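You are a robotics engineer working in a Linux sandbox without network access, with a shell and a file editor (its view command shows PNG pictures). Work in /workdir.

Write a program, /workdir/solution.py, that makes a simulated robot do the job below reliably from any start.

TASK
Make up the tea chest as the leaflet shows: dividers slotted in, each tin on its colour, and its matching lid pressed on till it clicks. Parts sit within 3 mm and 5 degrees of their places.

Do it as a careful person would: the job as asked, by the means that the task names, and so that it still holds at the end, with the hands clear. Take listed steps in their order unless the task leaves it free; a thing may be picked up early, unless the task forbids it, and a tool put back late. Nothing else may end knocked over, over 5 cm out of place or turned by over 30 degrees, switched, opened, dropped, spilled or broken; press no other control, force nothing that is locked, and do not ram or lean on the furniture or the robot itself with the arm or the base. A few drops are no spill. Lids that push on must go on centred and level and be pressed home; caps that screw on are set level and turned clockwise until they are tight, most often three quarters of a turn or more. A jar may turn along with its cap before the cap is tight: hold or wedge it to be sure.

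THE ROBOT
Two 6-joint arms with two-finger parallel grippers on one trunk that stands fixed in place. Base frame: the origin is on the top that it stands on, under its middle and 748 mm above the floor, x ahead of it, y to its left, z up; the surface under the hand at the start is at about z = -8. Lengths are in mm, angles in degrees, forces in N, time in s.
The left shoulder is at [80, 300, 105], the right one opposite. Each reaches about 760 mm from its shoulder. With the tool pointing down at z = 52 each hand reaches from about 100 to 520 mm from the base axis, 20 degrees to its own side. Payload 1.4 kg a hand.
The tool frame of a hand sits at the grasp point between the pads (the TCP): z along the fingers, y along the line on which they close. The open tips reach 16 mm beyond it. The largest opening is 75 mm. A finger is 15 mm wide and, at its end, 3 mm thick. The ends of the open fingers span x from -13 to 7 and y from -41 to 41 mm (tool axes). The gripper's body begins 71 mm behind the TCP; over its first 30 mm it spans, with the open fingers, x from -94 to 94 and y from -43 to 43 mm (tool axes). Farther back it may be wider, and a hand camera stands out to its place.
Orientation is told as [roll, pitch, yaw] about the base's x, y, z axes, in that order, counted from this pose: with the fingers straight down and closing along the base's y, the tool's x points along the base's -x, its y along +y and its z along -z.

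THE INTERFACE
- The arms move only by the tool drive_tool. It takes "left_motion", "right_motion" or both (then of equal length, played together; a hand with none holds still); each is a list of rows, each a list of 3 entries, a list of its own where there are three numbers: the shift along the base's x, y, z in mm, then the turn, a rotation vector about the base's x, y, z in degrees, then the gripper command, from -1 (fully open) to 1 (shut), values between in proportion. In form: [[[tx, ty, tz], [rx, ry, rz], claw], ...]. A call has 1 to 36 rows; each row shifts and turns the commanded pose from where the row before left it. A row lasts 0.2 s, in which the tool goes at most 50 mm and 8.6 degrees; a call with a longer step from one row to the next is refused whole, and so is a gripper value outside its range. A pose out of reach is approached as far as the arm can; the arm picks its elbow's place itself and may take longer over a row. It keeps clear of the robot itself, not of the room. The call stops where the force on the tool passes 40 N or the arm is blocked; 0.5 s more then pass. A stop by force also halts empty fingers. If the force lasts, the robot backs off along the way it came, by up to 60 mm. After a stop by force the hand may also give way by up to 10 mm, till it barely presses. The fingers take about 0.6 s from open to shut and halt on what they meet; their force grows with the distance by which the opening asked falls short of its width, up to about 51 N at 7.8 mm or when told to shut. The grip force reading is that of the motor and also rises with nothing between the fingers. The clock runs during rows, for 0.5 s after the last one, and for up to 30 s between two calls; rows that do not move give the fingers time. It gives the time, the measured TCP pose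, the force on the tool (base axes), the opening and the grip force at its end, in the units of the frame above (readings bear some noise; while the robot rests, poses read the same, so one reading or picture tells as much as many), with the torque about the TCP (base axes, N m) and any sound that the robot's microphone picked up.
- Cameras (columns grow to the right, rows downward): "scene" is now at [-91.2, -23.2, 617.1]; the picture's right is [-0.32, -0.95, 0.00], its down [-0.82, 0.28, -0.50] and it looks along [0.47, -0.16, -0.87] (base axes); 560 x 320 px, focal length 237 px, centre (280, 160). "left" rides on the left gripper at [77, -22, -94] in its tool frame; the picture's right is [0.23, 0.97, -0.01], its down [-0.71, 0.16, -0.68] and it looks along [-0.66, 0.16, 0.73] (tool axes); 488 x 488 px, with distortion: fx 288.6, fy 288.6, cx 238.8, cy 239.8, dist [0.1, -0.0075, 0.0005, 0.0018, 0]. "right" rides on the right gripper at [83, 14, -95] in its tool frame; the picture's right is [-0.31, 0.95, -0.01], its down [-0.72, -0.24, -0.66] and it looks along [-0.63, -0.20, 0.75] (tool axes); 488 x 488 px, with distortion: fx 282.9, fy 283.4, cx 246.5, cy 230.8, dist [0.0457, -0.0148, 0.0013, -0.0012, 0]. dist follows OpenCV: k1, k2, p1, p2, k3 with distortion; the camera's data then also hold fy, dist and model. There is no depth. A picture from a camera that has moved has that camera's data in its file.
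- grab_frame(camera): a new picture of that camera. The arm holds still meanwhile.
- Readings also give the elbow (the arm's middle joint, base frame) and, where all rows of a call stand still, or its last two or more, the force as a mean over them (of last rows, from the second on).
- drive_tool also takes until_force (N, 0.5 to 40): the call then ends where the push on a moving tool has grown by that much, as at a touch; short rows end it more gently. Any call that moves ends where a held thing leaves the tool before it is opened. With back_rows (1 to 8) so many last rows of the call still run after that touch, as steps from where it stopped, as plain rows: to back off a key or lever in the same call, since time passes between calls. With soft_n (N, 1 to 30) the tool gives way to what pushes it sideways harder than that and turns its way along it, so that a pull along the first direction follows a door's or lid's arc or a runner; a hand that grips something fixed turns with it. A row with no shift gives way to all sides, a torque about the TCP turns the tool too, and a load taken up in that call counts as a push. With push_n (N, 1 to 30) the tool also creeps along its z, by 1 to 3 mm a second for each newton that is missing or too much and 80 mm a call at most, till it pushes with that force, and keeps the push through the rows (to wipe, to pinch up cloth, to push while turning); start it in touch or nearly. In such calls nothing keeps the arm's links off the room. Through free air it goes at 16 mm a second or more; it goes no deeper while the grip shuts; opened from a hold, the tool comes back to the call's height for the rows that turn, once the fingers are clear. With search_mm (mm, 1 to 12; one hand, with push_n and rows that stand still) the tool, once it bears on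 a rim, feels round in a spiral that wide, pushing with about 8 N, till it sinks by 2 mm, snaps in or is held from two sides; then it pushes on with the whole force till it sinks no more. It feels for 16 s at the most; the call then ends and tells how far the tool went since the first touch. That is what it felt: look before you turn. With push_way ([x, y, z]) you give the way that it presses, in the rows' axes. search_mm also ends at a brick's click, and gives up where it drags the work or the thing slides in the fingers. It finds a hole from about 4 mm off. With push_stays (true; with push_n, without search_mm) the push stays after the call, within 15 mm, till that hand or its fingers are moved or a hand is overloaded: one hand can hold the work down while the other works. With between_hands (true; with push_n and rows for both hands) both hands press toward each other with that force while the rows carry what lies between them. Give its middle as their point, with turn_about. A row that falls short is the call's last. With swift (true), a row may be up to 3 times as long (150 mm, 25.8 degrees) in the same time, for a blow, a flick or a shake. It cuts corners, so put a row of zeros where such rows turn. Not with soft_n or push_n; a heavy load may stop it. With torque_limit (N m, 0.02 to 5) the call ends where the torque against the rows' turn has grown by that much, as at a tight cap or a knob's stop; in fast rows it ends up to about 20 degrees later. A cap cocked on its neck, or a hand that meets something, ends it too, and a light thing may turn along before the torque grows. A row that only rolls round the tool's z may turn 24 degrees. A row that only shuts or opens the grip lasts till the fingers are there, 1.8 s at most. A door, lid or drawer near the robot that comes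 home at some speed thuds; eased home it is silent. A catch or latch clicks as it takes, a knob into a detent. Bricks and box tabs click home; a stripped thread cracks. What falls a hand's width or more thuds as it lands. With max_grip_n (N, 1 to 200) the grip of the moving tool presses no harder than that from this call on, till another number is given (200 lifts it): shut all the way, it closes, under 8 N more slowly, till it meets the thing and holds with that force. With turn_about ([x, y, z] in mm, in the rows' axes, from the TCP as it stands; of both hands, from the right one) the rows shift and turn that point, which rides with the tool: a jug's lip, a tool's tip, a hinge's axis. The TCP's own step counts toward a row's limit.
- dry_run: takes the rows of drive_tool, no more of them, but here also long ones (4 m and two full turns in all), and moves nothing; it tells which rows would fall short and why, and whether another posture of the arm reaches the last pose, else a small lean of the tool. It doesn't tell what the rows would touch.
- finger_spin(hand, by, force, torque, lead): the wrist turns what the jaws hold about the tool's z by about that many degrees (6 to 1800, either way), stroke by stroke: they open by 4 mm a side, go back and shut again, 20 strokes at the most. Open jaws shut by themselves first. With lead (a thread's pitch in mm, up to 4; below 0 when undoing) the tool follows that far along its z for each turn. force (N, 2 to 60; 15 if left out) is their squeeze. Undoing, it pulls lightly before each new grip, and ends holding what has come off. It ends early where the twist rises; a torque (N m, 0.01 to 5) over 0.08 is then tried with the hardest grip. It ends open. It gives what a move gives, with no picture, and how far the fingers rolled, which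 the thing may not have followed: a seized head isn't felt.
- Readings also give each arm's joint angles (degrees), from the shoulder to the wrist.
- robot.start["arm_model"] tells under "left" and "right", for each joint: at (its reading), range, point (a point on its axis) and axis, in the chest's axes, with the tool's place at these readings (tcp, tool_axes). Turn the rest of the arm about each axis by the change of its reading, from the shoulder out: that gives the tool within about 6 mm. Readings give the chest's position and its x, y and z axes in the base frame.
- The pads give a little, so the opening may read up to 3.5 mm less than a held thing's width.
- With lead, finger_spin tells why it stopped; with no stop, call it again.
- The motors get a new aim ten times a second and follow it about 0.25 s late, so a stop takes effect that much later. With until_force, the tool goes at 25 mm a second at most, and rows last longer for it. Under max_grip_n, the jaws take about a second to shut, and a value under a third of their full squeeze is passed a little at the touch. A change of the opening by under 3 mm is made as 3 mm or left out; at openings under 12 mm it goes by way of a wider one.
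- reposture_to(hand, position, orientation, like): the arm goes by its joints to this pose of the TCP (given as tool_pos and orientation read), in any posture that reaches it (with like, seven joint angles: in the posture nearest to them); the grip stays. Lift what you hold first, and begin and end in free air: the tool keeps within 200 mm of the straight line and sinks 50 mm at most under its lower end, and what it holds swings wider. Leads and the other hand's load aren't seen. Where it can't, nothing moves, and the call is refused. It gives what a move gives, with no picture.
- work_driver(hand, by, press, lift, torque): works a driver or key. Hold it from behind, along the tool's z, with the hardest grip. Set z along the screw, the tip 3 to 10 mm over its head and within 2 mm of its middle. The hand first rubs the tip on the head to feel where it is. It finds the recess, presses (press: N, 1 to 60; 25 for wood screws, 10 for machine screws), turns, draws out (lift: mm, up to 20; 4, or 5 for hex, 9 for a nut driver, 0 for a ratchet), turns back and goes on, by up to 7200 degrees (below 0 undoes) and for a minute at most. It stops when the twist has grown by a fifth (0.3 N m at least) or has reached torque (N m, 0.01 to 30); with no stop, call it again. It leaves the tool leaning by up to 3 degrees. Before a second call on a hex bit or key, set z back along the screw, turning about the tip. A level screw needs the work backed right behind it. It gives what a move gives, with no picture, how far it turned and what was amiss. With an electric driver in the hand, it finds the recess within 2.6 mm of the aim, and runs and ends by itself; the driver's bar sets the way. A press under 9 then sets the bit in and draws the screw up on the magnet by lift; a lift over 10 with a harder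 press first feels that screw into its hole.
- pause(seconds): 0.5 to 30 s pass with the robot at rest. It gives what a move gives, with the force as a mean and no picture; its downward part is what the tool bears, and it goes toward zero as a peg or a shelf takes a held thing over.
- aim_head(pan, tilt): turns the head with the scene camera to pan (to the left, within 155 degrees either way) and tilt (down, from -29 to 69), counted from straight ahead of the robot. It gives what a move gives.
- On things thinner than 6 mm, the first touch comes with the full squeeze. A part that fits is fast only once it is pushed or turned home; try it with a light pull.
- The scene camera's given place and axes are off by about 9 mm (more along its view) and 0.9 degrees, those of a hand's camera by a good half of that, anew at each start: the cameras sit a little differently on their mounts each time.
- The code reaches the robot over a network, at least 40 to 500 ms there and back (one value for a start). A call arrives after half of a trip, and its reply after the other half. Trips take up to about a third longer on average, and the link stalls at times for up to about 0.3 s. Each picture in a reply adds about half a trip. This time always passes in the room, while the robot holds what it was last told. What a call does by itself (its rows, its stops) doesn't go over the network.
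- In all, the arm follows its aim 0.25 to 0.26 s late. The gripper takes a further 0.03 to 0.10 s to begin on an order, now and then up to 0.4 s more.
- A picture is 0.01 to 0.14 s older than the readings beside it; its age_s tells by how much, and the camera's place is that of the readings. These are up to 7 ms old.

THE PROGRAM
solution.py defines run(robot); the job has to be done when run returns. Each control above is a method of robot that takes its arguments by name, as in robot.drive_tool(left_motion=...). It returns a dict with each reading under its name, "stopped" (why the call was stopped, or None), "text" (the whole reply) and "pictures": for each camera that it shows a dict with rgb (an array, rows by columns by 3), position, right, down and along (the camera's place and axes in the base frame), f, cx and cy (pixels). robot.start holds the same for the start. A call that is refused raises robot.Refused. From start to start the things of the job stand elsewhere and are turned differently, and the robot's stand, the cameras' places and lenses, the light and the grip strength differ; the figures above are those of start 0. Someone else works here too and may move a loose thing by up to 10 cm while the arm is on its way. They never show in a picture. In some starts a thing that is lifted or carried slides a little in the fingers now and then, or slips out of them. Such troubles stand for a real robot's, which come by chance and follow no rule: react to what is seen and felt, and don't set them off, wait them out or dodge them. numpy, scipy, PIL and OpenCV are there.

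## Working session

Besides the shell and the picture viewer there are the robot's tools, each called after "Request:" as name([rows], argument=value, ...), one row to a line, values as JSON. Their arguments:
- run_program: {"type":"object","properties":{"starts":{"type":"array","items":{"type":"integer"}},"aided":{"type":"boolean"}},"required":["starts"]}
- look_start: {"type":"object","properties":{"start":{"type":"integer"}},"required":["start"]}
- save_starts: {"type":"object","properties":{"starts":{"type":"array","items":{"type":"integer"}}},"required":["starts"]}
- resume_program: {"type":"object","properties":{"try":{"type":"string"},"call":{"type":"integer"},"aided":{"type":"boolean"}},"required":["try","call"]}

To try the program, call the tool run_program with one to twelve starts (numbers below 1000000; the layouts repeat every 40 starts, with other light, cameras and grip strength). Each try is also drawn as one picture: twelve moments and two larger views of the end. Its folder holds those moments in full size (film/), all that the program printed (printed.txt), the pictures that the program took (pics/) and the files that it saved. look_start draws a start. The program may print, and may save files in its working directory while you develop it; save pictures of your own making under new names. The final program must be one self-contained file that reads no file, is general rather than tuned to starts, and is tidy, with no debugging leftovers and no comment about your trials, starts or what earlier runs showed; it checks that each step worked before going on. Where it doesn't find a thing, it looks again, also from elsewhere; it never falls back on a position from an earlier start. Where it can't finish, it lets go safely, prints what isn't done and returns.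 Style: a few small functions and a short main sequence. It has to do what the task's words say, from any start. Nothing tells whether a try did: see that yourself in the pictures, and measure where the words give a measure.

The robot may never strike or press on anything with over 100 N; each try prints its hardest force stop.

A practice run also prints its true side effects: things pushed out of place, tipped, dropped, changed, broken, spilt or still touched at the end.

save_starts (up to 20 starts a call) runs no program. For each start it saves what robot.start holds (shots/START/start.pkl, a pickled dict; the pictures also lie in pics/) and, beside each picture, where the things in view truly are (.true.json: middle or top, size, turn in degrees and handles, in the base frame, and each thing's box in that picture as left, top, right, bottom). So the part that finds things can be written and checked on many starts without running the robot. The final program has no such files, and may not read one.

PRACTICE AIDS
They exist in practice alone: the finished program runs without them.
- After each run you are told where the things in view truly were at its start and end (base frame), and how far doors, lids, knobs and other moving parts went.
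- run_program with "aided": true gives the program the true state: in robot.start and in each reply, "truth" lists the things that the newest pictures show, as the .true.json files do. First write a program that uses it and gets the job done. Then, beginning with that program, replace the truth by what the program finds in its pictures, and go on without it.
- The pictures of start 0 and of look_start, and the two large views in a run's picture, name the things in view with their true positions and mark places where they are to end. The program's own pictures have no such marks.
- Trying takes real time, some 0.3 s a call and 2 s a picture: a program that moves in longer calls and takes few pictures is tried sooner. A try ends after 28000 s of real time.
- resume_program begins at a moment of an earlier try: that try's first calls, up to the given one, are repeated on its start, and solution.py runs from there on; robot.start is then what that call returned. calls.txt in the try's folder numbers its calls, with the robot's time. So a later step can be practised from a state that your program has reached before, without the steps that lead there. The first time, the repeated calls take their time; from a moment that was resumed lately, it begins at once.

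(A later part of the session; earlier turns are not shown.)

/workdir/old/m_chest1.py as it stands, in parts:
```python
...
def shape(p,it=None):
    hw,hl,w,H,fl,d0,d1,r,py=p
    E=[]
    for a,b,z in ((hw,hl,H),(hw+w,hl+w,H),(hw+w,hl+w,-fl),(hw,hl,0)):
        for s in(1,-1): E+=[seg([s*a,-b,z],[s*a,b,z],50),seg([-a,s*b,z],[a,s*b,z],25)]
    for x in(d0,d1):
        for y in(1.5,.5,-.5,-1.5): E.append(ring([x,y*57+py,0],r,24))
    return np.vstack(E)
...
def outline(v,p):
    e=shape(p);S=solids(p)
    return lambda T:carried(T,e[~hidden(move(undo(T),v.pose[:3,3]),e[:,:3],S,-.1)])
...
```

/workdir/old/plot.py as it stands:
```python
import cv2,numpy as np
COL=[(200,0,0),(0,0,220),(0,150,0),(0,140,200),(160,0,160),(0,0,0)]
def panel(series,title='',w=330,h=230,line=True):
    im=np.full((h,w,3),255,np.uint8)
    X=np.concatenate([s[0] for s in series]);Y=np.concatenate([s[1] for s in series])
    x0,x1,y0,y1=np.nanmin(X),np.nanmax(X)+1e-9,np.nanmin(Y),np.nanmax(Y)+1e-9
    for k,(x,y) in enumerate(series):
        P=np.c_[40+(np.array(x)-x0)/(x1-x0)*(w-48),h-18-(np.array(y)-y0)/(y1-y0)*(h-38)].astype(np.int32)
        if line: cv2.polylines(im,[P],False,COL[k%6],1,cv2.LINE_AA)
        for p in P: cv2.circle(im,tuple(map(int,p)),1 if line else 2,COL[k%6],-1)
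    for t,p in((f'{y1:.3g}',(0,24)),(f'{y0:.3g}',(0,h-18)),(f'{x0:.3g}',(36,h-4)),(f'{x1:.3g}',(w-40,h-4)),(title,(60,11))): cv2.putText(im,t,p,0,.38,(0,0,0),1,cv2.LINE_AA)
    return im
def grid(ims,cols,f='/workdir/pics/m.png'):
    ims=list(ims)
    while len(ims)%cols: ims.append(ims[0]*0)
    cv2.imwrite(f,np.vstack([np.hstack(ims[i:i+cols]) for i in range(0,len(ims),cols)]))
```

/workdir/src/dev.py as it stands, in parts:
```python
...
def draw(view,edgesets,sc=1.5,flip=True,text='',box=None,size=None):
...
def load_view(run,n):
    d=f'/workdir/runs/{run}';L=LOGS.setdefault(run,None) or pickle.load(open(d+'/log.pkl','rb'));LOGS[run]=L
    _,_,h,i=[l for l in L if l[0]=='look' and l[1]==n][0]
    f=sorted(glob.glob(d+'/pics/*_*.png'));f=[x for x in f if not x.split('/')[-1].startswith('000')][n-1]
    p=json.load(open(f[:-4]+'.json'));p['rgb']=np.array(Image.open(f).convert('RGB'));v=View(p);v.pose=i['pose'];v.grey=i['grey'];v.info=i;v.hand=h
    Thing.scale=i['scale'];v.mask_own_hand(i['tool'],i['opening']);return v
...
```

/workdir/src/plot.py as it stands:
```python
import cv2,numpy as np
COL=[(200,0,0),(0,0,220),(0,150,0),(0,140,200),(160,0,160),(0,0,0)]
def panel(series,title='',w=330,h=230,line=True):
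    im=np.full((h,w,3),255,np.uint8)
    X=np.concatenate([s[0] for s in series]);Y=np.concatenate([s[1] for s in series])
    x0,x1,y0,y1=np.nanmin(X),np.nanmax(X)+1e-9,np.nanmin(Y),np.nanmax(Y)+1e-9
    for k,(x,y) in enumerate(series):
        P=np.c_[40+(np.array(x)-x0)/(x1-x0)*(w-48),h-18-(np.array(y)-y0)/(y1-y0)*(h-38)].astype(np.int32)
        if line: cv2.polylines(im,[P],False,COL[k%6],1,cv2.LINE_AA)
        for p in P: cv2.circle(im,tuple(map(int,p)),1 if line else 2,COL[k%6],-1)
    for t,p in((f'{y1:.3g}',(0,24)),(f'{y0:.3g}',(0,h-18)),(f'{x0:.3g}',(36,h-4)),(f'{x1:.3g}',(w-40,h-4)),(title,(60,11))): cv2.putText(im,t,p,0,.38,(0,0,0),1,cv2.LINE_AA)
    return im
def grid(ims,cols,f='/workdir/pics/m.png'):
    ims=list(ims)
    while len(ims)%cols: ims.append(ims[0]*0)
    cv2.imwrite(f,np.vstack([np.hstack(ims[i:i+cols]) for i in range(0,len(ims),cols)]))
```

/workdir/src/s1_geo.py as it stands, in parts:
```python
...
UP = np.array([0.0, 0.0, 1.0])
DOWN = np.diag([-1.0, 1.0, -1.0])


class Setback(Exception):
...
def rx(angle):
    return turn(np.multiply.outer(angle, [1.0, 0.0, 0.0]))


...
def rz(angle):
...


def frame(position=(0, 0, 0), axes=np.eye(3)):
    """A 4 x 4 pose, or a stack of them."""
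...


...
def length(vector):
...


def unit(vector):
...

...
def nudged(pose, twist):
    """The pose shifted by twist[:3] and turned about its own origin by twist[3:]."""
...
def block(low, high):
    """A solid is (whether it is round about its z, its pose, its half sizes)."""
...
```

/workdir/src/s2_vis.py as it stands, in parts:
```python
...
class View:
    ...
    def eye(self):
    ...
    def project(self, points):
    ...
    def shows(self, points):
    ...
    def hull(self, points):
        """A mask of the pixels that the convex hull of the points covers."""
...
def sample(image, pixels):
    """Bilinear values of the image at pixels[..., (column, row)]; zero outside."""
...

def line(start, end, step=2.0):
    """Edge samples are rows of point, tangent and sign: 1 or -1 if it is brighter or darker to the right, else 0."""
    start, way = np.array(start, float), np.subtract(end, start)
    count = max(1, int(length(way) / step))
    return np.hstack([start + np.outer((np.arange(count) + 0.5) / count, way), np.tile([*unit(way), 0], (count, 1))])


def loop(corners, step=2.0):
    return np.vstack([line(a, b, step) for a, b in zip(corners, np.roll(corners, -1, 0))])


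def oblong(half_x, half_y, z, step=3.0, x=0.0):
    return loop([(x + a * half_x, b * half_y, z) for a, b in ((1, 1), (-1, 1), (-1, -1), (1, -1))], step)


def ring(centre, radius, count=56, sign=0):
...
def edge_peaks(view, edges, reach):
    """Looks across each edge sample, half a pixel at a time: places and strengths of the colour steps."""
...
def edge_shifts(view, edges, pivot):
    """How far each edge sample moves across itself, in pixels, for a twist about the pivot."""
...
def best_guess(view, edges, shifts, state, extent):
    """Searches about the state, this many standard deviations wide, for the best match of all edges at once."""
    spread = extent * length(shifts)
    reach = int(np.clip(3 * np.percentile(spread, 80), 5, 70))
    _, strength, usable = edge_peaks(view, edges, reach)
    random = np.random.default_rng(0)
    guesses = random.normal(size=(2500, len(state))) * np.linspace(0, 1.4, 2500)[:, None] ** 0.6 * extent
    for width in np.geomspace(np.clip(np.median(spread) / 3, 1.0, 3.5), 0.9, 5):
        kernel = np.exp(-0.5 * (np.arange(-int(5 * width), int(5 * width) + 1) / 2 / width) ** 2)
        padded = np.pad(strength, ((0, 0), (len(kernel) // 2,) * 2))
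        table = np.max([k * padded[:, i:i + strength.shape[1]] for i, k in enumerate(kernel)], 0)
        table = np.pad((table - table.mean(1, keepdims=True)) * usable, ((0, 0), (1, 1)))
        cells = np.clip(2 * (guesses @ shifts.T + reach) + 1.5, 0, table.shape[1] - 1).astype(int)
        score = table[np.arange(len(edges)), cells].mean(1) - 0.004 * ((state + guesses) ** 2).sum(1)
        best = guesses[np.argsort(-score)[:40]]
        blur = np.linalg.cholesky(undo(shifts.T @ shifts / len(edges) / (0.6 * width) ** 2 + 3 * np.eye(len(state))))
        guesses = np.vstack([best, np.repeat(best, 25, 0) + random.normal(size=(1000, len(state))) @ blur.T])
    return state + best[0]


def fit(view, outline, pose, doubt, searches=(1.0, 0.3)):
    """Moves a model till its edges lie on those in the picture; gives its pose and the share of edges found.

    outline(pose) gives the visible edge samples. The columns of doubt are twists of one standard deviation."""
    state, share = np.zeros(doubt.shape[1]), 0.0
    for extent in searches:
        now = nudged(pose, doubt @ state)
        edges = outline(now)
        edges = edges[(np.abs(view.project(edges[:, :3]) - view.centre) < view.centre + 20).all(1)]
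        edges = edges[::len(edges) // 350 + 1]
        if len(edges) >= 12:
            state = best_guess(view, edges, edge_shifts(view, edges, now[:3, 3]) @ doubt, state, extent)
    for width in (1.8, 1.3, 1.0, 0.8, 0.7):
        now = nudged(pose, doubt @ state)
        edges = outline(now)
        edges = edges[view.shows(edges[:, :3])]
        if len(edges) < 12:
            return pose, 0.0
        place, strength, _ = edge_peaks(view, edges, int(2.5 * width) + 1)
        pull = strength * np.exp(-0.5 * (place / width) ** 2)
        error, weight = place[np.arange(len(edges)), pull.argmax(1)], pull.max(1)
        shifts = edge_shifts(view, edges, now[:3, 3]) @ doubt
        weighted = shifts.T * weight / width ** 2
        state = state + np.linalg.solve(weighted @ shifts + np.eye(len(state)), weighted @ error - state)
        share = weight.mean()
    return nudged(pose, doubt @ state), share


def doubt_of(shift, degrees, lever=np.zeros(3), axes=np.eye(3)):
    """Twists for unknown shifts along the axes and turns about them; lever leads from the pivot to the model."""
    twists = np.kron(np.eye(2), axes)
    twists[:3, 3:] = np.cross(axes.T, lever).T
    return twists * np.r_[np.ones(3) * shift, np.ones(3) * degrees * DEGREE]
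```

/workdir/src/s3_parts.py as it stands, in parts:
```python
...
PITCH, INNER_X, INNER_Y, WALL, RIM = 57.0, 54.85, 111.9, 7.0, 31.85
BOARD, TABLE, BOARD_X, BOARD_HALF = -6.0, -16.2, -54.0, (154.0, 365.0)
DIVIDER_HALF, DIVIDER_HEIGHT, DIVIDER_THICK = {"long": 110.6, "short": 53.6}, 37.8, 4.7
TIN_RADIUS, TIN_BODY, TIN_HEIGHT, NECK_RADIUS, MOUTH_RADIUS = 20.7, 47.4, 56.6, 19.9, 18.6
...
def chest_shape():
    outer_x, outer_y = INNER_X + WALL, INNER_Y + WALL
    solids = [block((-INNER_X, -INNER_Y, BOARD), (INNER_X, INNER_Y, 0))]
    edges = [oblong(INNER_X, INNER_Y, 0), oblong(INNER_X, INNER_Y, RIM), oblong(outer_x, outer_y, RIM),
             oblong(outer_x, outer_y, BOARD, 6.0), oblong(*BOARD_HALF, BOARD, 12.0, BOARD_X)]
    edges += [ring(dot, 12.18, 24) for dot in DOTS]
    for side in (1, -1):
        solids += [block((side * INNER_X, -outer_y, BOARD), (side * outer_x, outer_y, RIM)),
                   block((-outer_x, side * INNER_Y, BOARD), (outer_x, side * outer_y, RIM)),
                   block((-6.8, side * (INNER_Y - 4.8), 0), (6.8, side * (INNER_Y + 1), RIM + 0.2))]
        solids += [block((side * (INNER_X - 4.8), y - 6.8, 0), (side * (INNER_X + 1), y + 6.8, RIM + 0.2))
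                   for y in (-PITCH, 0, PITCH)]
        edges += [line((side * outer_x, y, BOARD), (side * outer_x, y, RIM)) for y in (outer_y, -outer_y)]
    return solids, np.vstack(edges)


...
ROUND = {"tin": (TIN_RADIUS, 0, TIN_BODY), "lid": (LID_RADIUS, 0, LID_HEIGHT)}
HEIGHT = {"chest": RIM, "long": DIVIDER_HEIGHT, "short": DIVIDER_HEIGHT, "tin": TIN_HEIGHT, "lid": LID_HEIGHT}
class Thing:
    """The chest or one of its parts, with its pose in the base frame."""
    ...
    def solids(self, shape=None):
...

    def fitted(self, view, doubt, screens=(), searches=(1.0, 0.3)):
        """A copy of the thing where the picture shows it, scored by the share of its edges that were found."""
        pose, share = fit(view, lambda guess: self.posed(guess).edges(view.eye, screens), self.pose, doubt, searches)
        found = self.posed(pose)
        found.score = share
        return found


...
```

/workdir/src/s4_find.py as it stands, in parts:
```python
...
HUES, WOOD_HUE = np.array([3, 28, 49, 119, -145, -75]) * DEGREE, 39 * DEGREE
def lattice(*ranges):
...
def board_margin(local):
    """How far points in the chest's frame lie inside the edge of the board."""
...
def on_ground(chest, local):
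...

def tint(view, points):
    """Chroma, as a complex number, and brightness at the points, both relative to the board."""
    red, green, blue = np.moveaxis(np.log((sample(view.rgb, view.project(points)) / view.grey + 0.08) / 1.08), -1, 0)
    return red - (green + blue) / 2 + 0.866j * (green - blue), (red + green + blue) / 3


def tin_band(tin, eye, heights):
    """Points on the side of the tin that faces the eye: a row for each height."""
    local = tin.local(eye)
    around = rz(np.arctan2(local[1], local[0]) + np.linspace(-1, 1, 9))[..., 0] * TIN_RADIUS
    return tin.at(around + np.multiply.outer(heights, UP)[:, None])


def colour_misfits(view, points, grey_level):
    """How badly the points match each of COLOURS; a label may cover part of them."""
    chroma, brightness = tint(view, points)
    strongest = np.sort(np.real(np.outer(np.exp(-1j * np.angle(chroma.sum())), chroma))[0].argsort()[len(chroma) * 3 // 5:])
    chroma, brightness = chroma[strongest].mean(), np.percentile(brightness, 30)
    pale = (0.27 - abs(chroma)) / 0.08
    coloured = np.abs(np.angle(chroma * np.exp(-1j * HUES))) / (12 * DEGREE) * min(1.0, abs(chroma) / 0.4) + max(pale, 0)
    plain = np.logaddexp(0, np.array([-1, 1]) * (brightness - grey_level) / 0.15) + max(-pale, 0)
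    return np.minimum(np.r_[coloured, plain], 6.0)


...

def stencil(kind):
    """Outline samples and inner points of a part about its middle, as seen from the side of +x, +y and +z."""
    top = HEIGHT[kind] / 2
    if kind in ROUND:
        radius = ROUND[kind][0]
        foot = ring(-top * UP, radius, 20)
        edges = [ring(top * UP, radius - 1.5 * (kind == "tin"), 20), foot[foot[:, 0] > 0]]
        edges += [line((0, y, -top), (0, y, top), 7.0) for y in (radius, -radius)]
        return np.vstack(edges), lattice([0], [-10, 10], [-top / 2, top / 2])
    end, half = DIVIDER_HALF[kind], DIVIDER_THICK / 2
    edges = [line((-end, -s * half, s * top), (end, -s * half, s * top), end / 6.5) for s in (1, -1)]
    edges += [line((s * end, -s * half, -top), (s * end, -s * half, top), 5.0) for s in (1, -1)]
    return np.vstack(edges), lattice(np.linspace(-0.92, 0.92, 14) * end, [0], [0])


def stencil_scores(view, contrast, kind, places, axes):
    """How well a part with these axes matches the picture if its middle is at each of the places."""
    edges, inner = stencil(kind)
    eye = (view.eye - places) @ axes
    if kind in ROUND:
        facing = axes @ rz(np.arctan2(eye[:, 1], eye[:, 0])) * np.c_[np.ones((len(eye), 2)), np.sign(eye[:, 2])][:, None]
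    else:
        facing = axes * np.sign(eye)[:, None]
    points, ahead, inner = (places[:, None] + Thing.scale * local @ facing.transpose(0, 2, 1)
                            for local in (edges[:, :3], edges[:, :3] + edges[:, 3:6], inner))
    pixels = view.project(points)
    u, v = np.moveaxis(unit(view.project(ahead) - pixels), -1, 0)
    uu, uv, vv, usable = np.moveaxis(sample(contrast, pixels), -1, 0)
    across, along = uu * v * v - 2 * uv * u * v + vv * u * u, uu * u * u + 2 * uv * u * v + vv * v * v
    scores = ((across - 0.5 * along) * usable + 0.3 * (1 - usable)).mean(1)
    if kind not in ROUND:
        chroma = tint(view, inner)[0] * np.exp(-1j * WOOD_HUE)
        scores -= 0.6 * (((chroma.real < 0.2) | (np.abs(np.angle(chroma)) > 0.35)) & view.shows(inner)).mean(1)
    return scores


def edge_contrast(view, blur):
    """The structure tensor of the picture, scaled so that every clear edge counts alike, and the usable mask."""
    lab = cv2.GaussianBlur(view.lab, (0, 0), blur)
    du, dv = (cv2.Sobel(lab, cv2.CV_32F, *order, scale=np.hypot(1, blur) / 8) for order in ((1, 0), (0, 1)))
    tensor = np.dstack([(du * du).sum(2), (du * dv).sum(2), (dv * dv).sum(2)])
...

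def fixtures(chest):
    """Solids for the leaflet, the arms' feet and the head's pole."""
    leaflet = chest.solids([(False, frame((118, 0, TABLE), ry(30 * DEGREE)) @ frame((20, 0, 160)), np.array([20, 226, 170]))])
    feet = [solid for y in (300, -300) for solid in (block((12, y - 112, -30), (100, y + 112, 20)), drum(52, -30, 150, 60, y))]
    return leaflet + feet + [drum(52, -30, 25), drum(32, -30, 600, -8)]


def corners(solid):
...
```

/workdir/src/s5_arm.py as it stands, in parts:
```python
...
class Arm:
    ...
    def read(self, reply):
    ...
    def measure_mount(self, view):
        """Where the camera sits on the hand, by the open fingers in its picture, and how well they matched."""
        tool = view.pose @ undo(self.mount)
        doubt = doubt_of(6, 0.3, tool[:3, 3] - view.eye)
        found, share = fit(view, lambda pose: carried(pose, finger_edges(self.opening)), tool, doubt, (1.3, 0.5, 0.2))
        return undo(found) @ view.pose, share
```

View /workdir/pics/m.png

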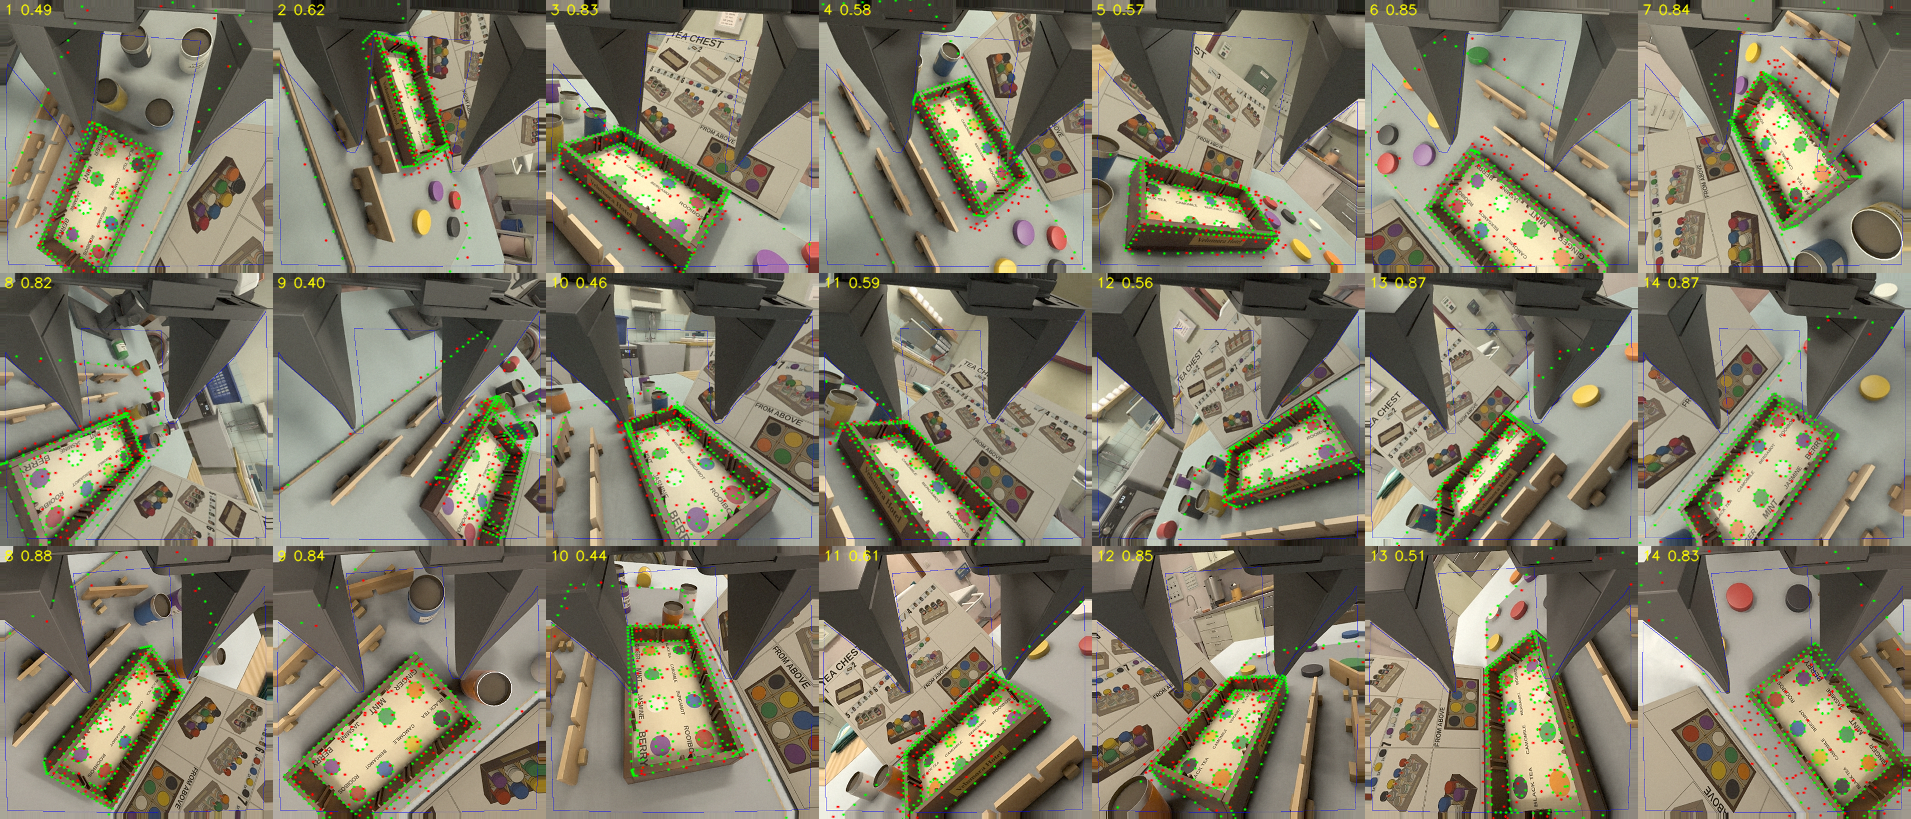

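```bash
cd /workdir/src; python - <<'E'
s=open('s2_vis.py').read()
s=s.replace("    random = np.random.default_rng(0)\n","").replace("random.normal","RANDOM.normal")
s=s.replace("def line(start, end, step=2.0):","def line(start, end, step=2.0, sign=0):").replace("np.tile([*unit(way), 0], (count, 1))","np.tile([*unit(way), sign], (count, 1))")
s=s.replace("def loop(corners, step=2.0):\n    return np.vstack([line(a, b, step)","def loop(corners, step=2.0, sign=0):\n    return np.vstack([line(a, b, step, sign)")
s=s.replace("def oblong(half_x, half_y, z, step=3.0, x=0.0):","def oblong(half_x, half_y, z, step=3.0, x=0.0, sign=0):").replace("(-1, -1), (1, -1))], step)","(-1, -1), (1, -1))], step, sign)")
s=s.replace("1 or -1 if it is brighter or darker to the right, else 0.","1 or -1 if it is brighter or darker on its right, else 0.")
open('s2_vis.py','w').write(s)
s=open('s1_geo.py').read()
s=s.replace("DOWN = np.diag([-1.0, 1.0, -1.0])\n","DOWN = np.diag([-1.0, 1.0, -1.0])\nRANDOM = np.random.default_rng(0)\n")
open('s1_geo.py','w').write(s)
s=open('s3_parts.py').read()
s=s.replace("edges = [oblong(INNER_X, INNER_Y, 0), oblong(INNER_X, INNER_Y, RIM), oblong(outer_x, outer_y, RIM),\n             oblong(outer_x, outer_y, BOARD, 6.0)","edges = [oblong(INNER_X, INNER_Y, 0, sign=-1), oblong(INNER_X, INNER_Y, RIM), oblong(outer_x, outer_y, RIM),\n             oblong(outer_x, outer_y, BOARD, 6.0, sign=1)")
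open('s3_parts.py','w').write(s)
E
cat > t.py <<'E'
from dev import *
import s2_vis,time,inspect
V=[load_view(f'011_start{s}',n) for s in(6,9,18,30) for n in range(1,15)]
src=inspect.getsource(s2_vis.best_guess)
def test(name,rep=(),searches=(1,.3)):
    s=src
    for a,b in rep: assert a in s,a; s=s.replace(a,b)
    exec(s,s2_vis.__dict__);t=time.time();R=[]
    for v in V:
        Thing.scale=v.info['scale'];c=Thing('chest',v.info['chest']);R.append([c.fitted(v,doubt_of(9,2,c.pose[:3,3]-v.eye),(),searches).score for _ in range(2)])
    R=np.array(R);print(name,(R>.72).mean(),(R.max(1)>.72).mean(),(time.time()-t)/R.size)
test('base')
test('3 searches',(),(1,.6,.3))
test('wide',[('1.0, 3.5)','1.0, 6.0)'),('0.9, 5)','0.9, 7)')])
test('more rounds',[('0.9, 5)','0.9, 9)')])
test('blur',[('(0.6 * width)','(1.0 * width)')])
test('blur .4',[('(0.6 * width)','(.4 * width)')])
test('blur wide',[('(0.6 * width)','(1.0 * width)'),('1.0, 3.5)','1.0, 6.0)'),('0.9, 5)','0.9, 8)')])
test('keep 100',[('[:40]','[:100]'),('best, 25, 0','best, 10, 0'),('0.9, 5)','0.9, 8)')])
test('sq',[('padded = np.pad(strength,','padded = np.pad(strength**4,')])
test('sq8',[('padded = np.pad(strength,','padded = np.pad(strength**10,'),('0.9, 5)','0.9, 8)')])
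E
python t.py
```

```text
base 0.6875 0.7321428571428571 0.05987188858645303
3 searches 0.8303571428571429 0.8571428571428571 0.08304421816553388
wide 0.7767857142857143 0.8214285714285714 0.07440778187343053
more rounds 0.7678571428571429 0.8392857142857143 0.08570060559681483
blur 0.6696428571428571 0.7857142857142857 0.06060991755553654
blur .4 0.6785714285714286 0.7321428571428571 0.0603889354637691
blur wide 0.7589285714285714 0.8392857142857143 0.08452862926891871
keep 100 0.7857142857142857 0.8214285714285714 0.07724145906312126
sq 0.75 0.8392857142857143 0.06431168743542262
sq8 0.7946428571428571 0.875 0.08145722321101598
```

```bash
cd /workdir/src; python - <<'E'
s=open('s2_vis.py').read()
s=s.replace("padded = np.pad(strength,","padded = np.pad(strength ** (2 * width),").replace("1.0, 3.5), 0.9, 5)","1.0, 5.0), 0.9, 6)")
a=s.index("def fit(");b=s.index("def doubt_of")
s=s[:a]+'''def refine(view, outline, pose, doubt, state):
    """Draws the model's edges to the nearest ones in the picture; gives the state and the share of edges found."""
    for width in (1.8, 1.3, 1.0, 0.8, 0.7):
        now = nudged(pose, doubt @ state)
        edges = outline(now)
        edges = edges[view.shows(edges[:, :3])]
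        if len(edges) < 12:
            return state, 0.0
        place, strength, _ = edge_peaks(view, edges, int(2.5 * width) + 1)
        pull = strength * np.exp(-0.5 * (place / width) ** 2)
        error, weight = place[np.arange(len(edges)), pull.argmax(1)], pull.max(1)
        shifts = edge_shifts(view, edges, now[:3, 3]) @ doubt
        weighted = shifts.T * weight / width ** 2
        state = state + np.linalg.solve(weighted @ shifts + np.eye(len(state)), weighted @ error - state)
    return state, weight.mean() - 0.002 * state @ state


def fit(view, outline, pose, doubt, rounds=3, enough=0.75):
    """Moves a model till its edges lie on those in the picture; gives its pose and the share of edges found.

    outline(pose) gives the visible edge samples. The columns of doubt are twists of one standard deviation."""
    best, share = np.zeros(doubt.shape[1]), 0.0
    for attempt in range(rounds):
        state = best * (attempt % 4 != 3)
        now = nudged(pose, doubt @ state)
        edges = outline(now)
        edges = edges[(np.abs(view.project(edges[:, :3]) - view.centre) < view.centre + 20).all(1)]
        if len(edges) < 12 or (attempt > 1 and share > enough):
            break
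        edges = edges[::len(edges) // 350 + 1]
        state = best_guess(view, edges, edge_shifts(view, edges, now[:3, 3]) @ doubt, state, (1.0, 0.4, 0.7, 1.3)[attempt % 4])
        best, share = max((best, share), refine(view, outline, pose, doubt, state), key=lambda result: result[1])
    return nudged(pose, doubt @ best), share


'''+s[b:]
open('s2_vis.py','w').write(s)
s=open('s3_parts.py').read()
s=s.replace("searches=(1.0, 0.3)):","rounds=3):").replace("doubt, searches)","doubt, rounds)")
open('s3_parts.py','w').write(s)
s=open('s5_arm.py').read()
s=s.replace("(1.3, 0.5, 0.2))","8)")
open('s5_arm.py','w').write(s)
E
cat > t.py <<'E'
from dev import *
import time
V=[load_view(f'011_start{s}',n) for s in(6,9,18,30) for n in range(1,15)]
for r in (2,3,6,12):
    R=[];t=time.time()
    for v in V:
        Thing.scale=v.info['scale'];c=Thing('chest',v.info['chest']);R.append([c.fitted(v,doubt_of(9,2,c.pose[:3,3]-v.eye),(),r).score for _ in range(2)])
    R=np.array(R);print(r,(R>.72).mean(),(R.max(1)>.72).mean(),(time.time()-t)/R.size,np.sort(R.ravel())[:10])
ims=[draw(load_view('011_start9',n),[],.8,True,str(n)) for n in range(95,105)];grid(ims,5)
E
python t.py
```

```text
2 0.7857142857142857 0.8214285714285714 0.0992895896945681 [0.23 0.23 0.25 0.26 0.36 0.36 0.37 0.38 0.41 0.42]
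3 0.8839285714285714 0.9107142857142857 0.10652124668870654 [0.23 0.23 0.24 0.25 0.35 0.36 0.47 0.47 0.48 0.5 ]
6 0.9375 0.9642857142857143 0.12090484585080828 [0.23 0.25 0.28 0.46 0.46 0.47 0.57 0.75 0.75 0.75]
12 0.9464285714285714 0.9642857142857143 0.14823719220502035 [0.23 0.29 0.29 0.46 0.48 0.7  0.75 0.75 0.75 0.76]
```

View /workdir/pics/m.png

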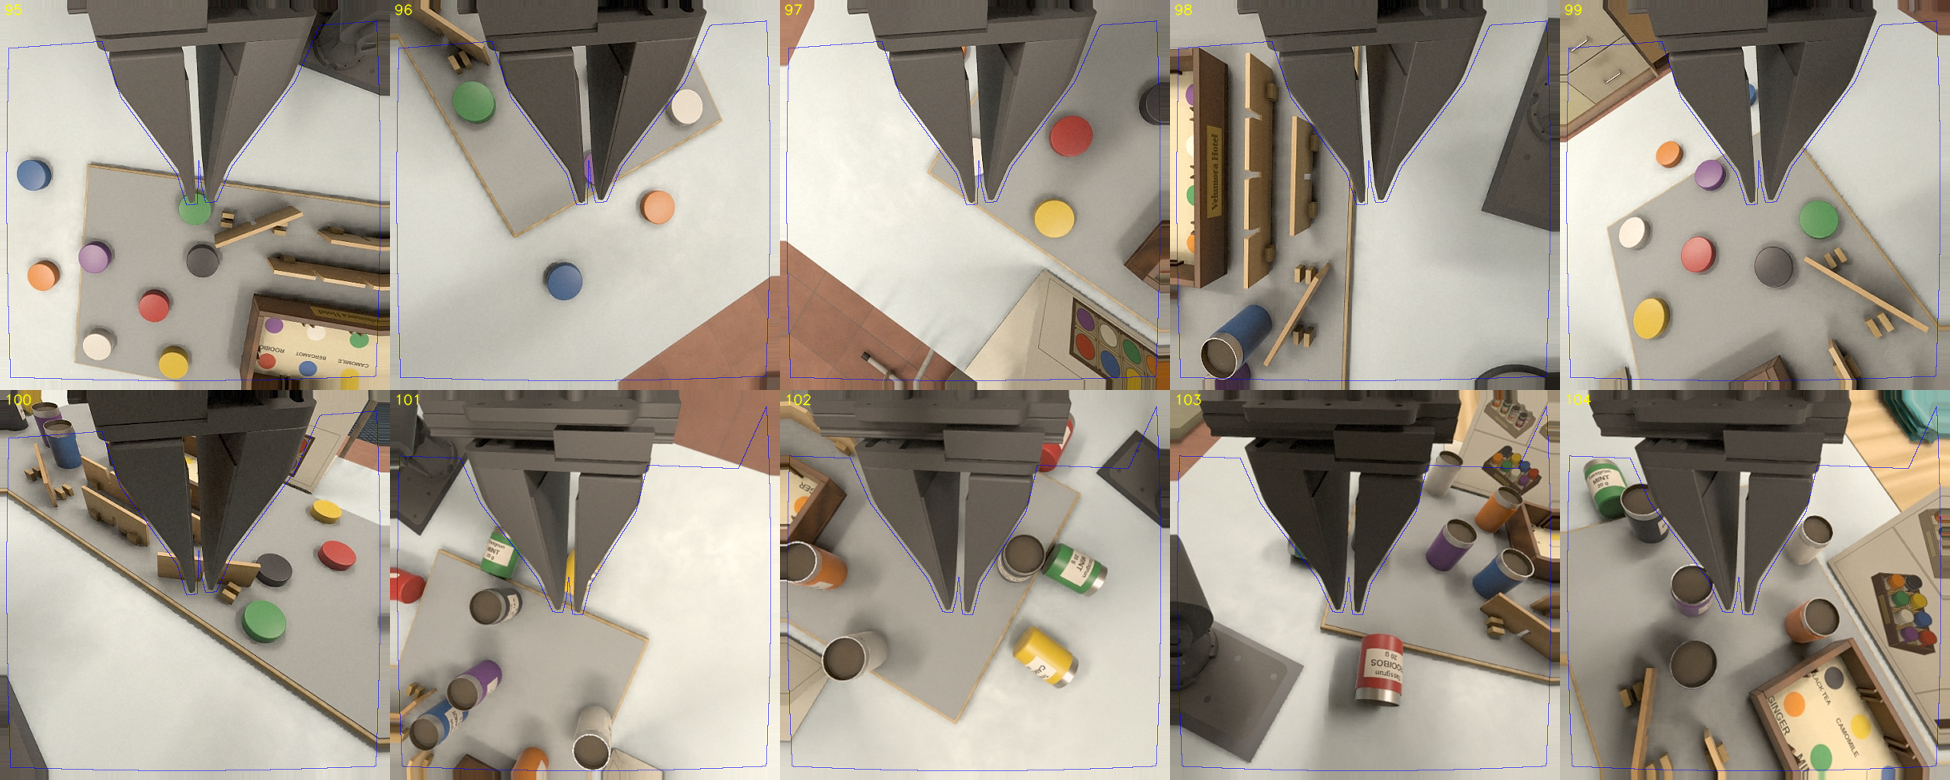

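```bash
cd /workdir/src; python - <<'E'
s=open('s4_find.py').read()
a=s.index("def tint(");b=s.index("def tin_band(")
s=s[:a]+'''def tint(view, rgb):
    """Chroma, as a complex number, and brightness of colours in this view, both relative to the board."""
    red, green, blue = np.moveaxis(np.log((rgb / view.grey + 0.08) / 1.08), -1, 0)
    return red - (green + blue) / 2 + 0.866j * (green - blue), (red + green + blue) / 3


'''+s[b:]
s=s.replace('''    chroma, brightness = tint(view, points)
    strongest = np.sort(np.real(np.outer(np.exp(-1j * np.angle(chroma.sum())), chroma))[0].argsort()[len(chroma) * 3 // 5:])
''','''    chroma, brightness = tint(view, sample(view.rgb, view.project(points)))
    strongest = np.abs(chroma).argsort()[len(chroma) * 7 // 10:]
''')
a=s.index("def stencil(");b=s.index("def fixtures(")
s=s[:a]+'''def stencil(kind):
    """Outline samples of a part about its middle, as seen from the side of +x, +y and +z."""
    top = HEIGHT[kind] / 2
    if kind in ROUND:
        radius = ROUND[kind][0]
        foot = ring(-top * UP, radius, 20)
        edges = [ring(top * UP, radius - 1.5 * (kind == "tin"), 20), foot[foot[:, 0] > 0]]
        return np.vstack(edges + [line((0, y, -top), (0, y, top), 7.0) for y in (radius, -radius)])
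    end, half = DIVIDER_HALF[kind], DIVIDER_THICK / 2
    edges = [line((-end, -s * half, s * top), (end, -s * half, s * top), end / 6.5) for s in (1, -1)]
    return np.vstack(edges + [line((s * end, -s * half, -top), (s * end, -s * half, top), 6.0) for s in (1, -1)])


def ways_to_rest(kind):
    """The heights that the middle of a loose part may have, each with the axes that go with it."""
    count = {"lid": 10, "tin": 14, "short": 24, "long": 48}[kind]
    yaws = rz(np.arange(count) * np.pi / count)
    return [(HEIGHT[kind] / 2, yaws[:1] if kind in ROUND else yaws), (Thing(kind, None).width / 2, yaws @ rx(np.pi / 2))]


class Finder:
    """Searches one picture for parts."""

    def __init__(self, view):
        self.view = view
        lab = cv2.GaussianBlur(view.lab, (0, 0), 0.8)
        du, dv = (cv2.Sobel(lab, cv2.CV_32F, *order, scale=1 / 8) for order in ((1, 0), (0, 1)))
        tensor = cv2.GaussianBlur(np.dstack([(du * du).sum(2), (du * dv).sum(2), (dv * dv).sum(2)]), (0, 0), 1.3)
        self.contrast = np.dstack([tensor / (tensor[..., :1] + tensor[..., 2:] + 1.3 ** 2), view.usable])
        self.busy = cv2.blur(self.contrast[..., 0] + self.contrast[..., 2], (75, 75))
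        chroma, brightness = tint(view, cv2.GaussianBlur(view.rgb, (0, 0), 1.0))
        chroma = chroma * np.exp(-1j * WOOD_HUE)
        brown = np.abs(chroma.imag) < 0.04 + 0.22 * chroma.real
        self.wood = cv2.dilate(np.float32(brown & (chroma.real > 0.25)), np.ones((3, 3)))
        self.tea = np.float32(brown & (np.abs(chroma.real - 0.3) < 0.2) & (brightness < -0.2))

    def outline_scores(self, kind, places, axes):
        """How well the edges of a part with these axes match the picture if its middle is at each of the places."""
        edges, eye = STENCILS[kind], (self.view.eye - places) @ axes
        if kind in ROUND:
            facing = axes @ rz(np.arctan2(eye[:, 1], eye[:, 0])) * np.c_[np.ones((len(eye), 2)), np.sign(eye[:, 2])][:, None]
        else:
            facing = axes * np.sign(eye)[:, None]
        pixels, ahead = (self.view.project(places[:, None] + Thing.scale * local @ facing.transpose(0, 2, 1))
                         for local in (edges[:, :3], edges[:, :3] + edges[:, 3:6]))
        u, v = np.moveaxis(unit(ahead - pixels), -1, 0)
        uu, uv, vv, usable = np.moveaxis(sample(self.contrast, pixels), -1, 0)
        across = uu * v * v - 2 * uv * u * v + vv * u * u
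        return ((1.5 * across - 0.5 * (uu + vv)) * usable + 0.3 * (1 - usable)).mean(1)

    def material(self, kind, places, axes):
        """The share of a divider that looks like wood, or of a standing tin's mouth that looks like tea."""
        if kind in DIVIDER_HALF:
            image, points = self.wood, lattice(np.linspace(-0.92, 0.92, 12) * DIVIDER_HALF[kind], [0], [-8, 12])
        elif kind == "tin" and axes[2, 2] > 0.7:
            image, points = self.tea, ring((TIN_HEIGHT / 2 - 2) * UP, 9, 6)[:, :3]
        else:
            return np.ones(len(places))
        pixels = self.view.project(places[:, None] + Thing.scale * points @ axes.T)
        return np.maximum(sample(image, pixels), 0.7 * (1 - sample(self.view.usable, pixels))).mean(1)

    def guesses(self, kind, ground, count):
        """The best matches for one kind of part that rests on any of the ground points."""
        found = []
        for height, turns in ways_to_rest(kind):
            places = ground + height * Thing.scale * UP
            places = places[self.view.shows(places)]
            places = places[sample(self.busy if kind in ROUND else self.wood, self.view.project(places)) > 0.08]
            for axes in turns:
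                likely = places[self.material(kind, places, axes) > 0.7]
                if len(likely):
                    scores = self.outline_scores(kind, likely, axes)
                    found += [(score, place, axes) for score, place in zip(scores[scores > 0.5], likely[scores > 0.5])]
        kept = []
        for score, place, axes in sorted(found, key=lambda match: -match[0])[:600]:
            if not any(length(place - other.middle) < 22 and abs(axes[2, 2] - other.pose[2, 2]) < 0.5 for other in kept):
                kept.append(Thing(kind, frame(place - axes[:, 2] * HEIGHT[kind] * Thing.scale / 2, axes), score))
        return kept[:count]


STENCILS = {kind: stencil(kind) for kind in ("long", "short", "tin", "lid")}


def resting_fit(view, thing, shift, screens=(), may_lean=True):
    """Fits a part that rests on something level or, if that matches much better, leans on an edge."""
    lever = thing.pose[:3, 3] - thing.middle
    found = thing.fitted(view, doubt_of(np.array([shift, shift, 1.2]), np.array([0.5, 0.5, 4]), lever), screens, 2)
    if may_lean and found.score < 0.78:
        leaning = thing.fitted(view, doubt_of(np.array([shift, shift, 3]), np.array([9, 9, 4]), lever), screens, 5)
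        if leaning.score > found.score + 0.05:
            return leaning
    return found


'''+s[b:]
open('s4_find.py','w').write(s)
E
cat > t_find.py <<'E'
from dev import *
from s4_find import *
import sys,time
ims=[];run=sys.argv[1]
for n in map(int,sys.argv[2:]):
    v=load_view(run,n);ch=Thing('chest',v.info['chest']);t0=time.time()
    for so in fixtures(ch)+ch.solids([block((-62,-119,-6),(62,119,32))]):
        if ((corners(so)-v.eye)@v.pose[:3,2]).min()>5: v.usable*=1-v.hull(corners(so))
    G=on_ground(ch,lattice(np.arange(-380,280,4),np.arange(-600,601,4)));G=G[(length(G-v.eye)<480)&(unit(G-v.eye)[:,2]<-.5)]
    fi=Finder(v);F=[g for k in STENCILS for g in fi.guesses(k,G,14 if k in ROUND else 5)];t1=time.time()
    R=[resting_fit(v,g,3,(),abs(board_margin(ch.local(g.middle)))<28) for g in F];t2=time.time()
    print(n,f'{t1-t0:.1f} {t2-t1:.1f}',len(F));S=[(g,r) for g,r in zip(F,R) if r.score>.42]
    im=draw(v,[np.vstack([np.zeros((0,7))]+[f.edges(v.eye)[::2] for _,f in S if f.kind==k]) for k in('tin','lid','long','short')],1.3,False,str(n))
    for g,f in S: cv2.putText(im,f'{g.score*100:.0f}/{f.score*100:.0f}',tuple(np.int32(v.project(f.middle)*1.3+[-20,0])),0,.45,{'tin':(0,255,0),'lid':(0,0,255),'long':(255,255,0),'short':(255,0,255)}[f.kind],1,cv2.LINE_AA)
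    ims.append(im)
grid(ims,3)
E
python t_find.py 011_start9 95 98 101 102 103 104
```

```text
95 1.1 0.8 25
98 0.7 1.0 29
101 0.8 1.4 29
102 0.6 0.6 15
103 0.7 0.7 26
104 0.5 0.8 24
```

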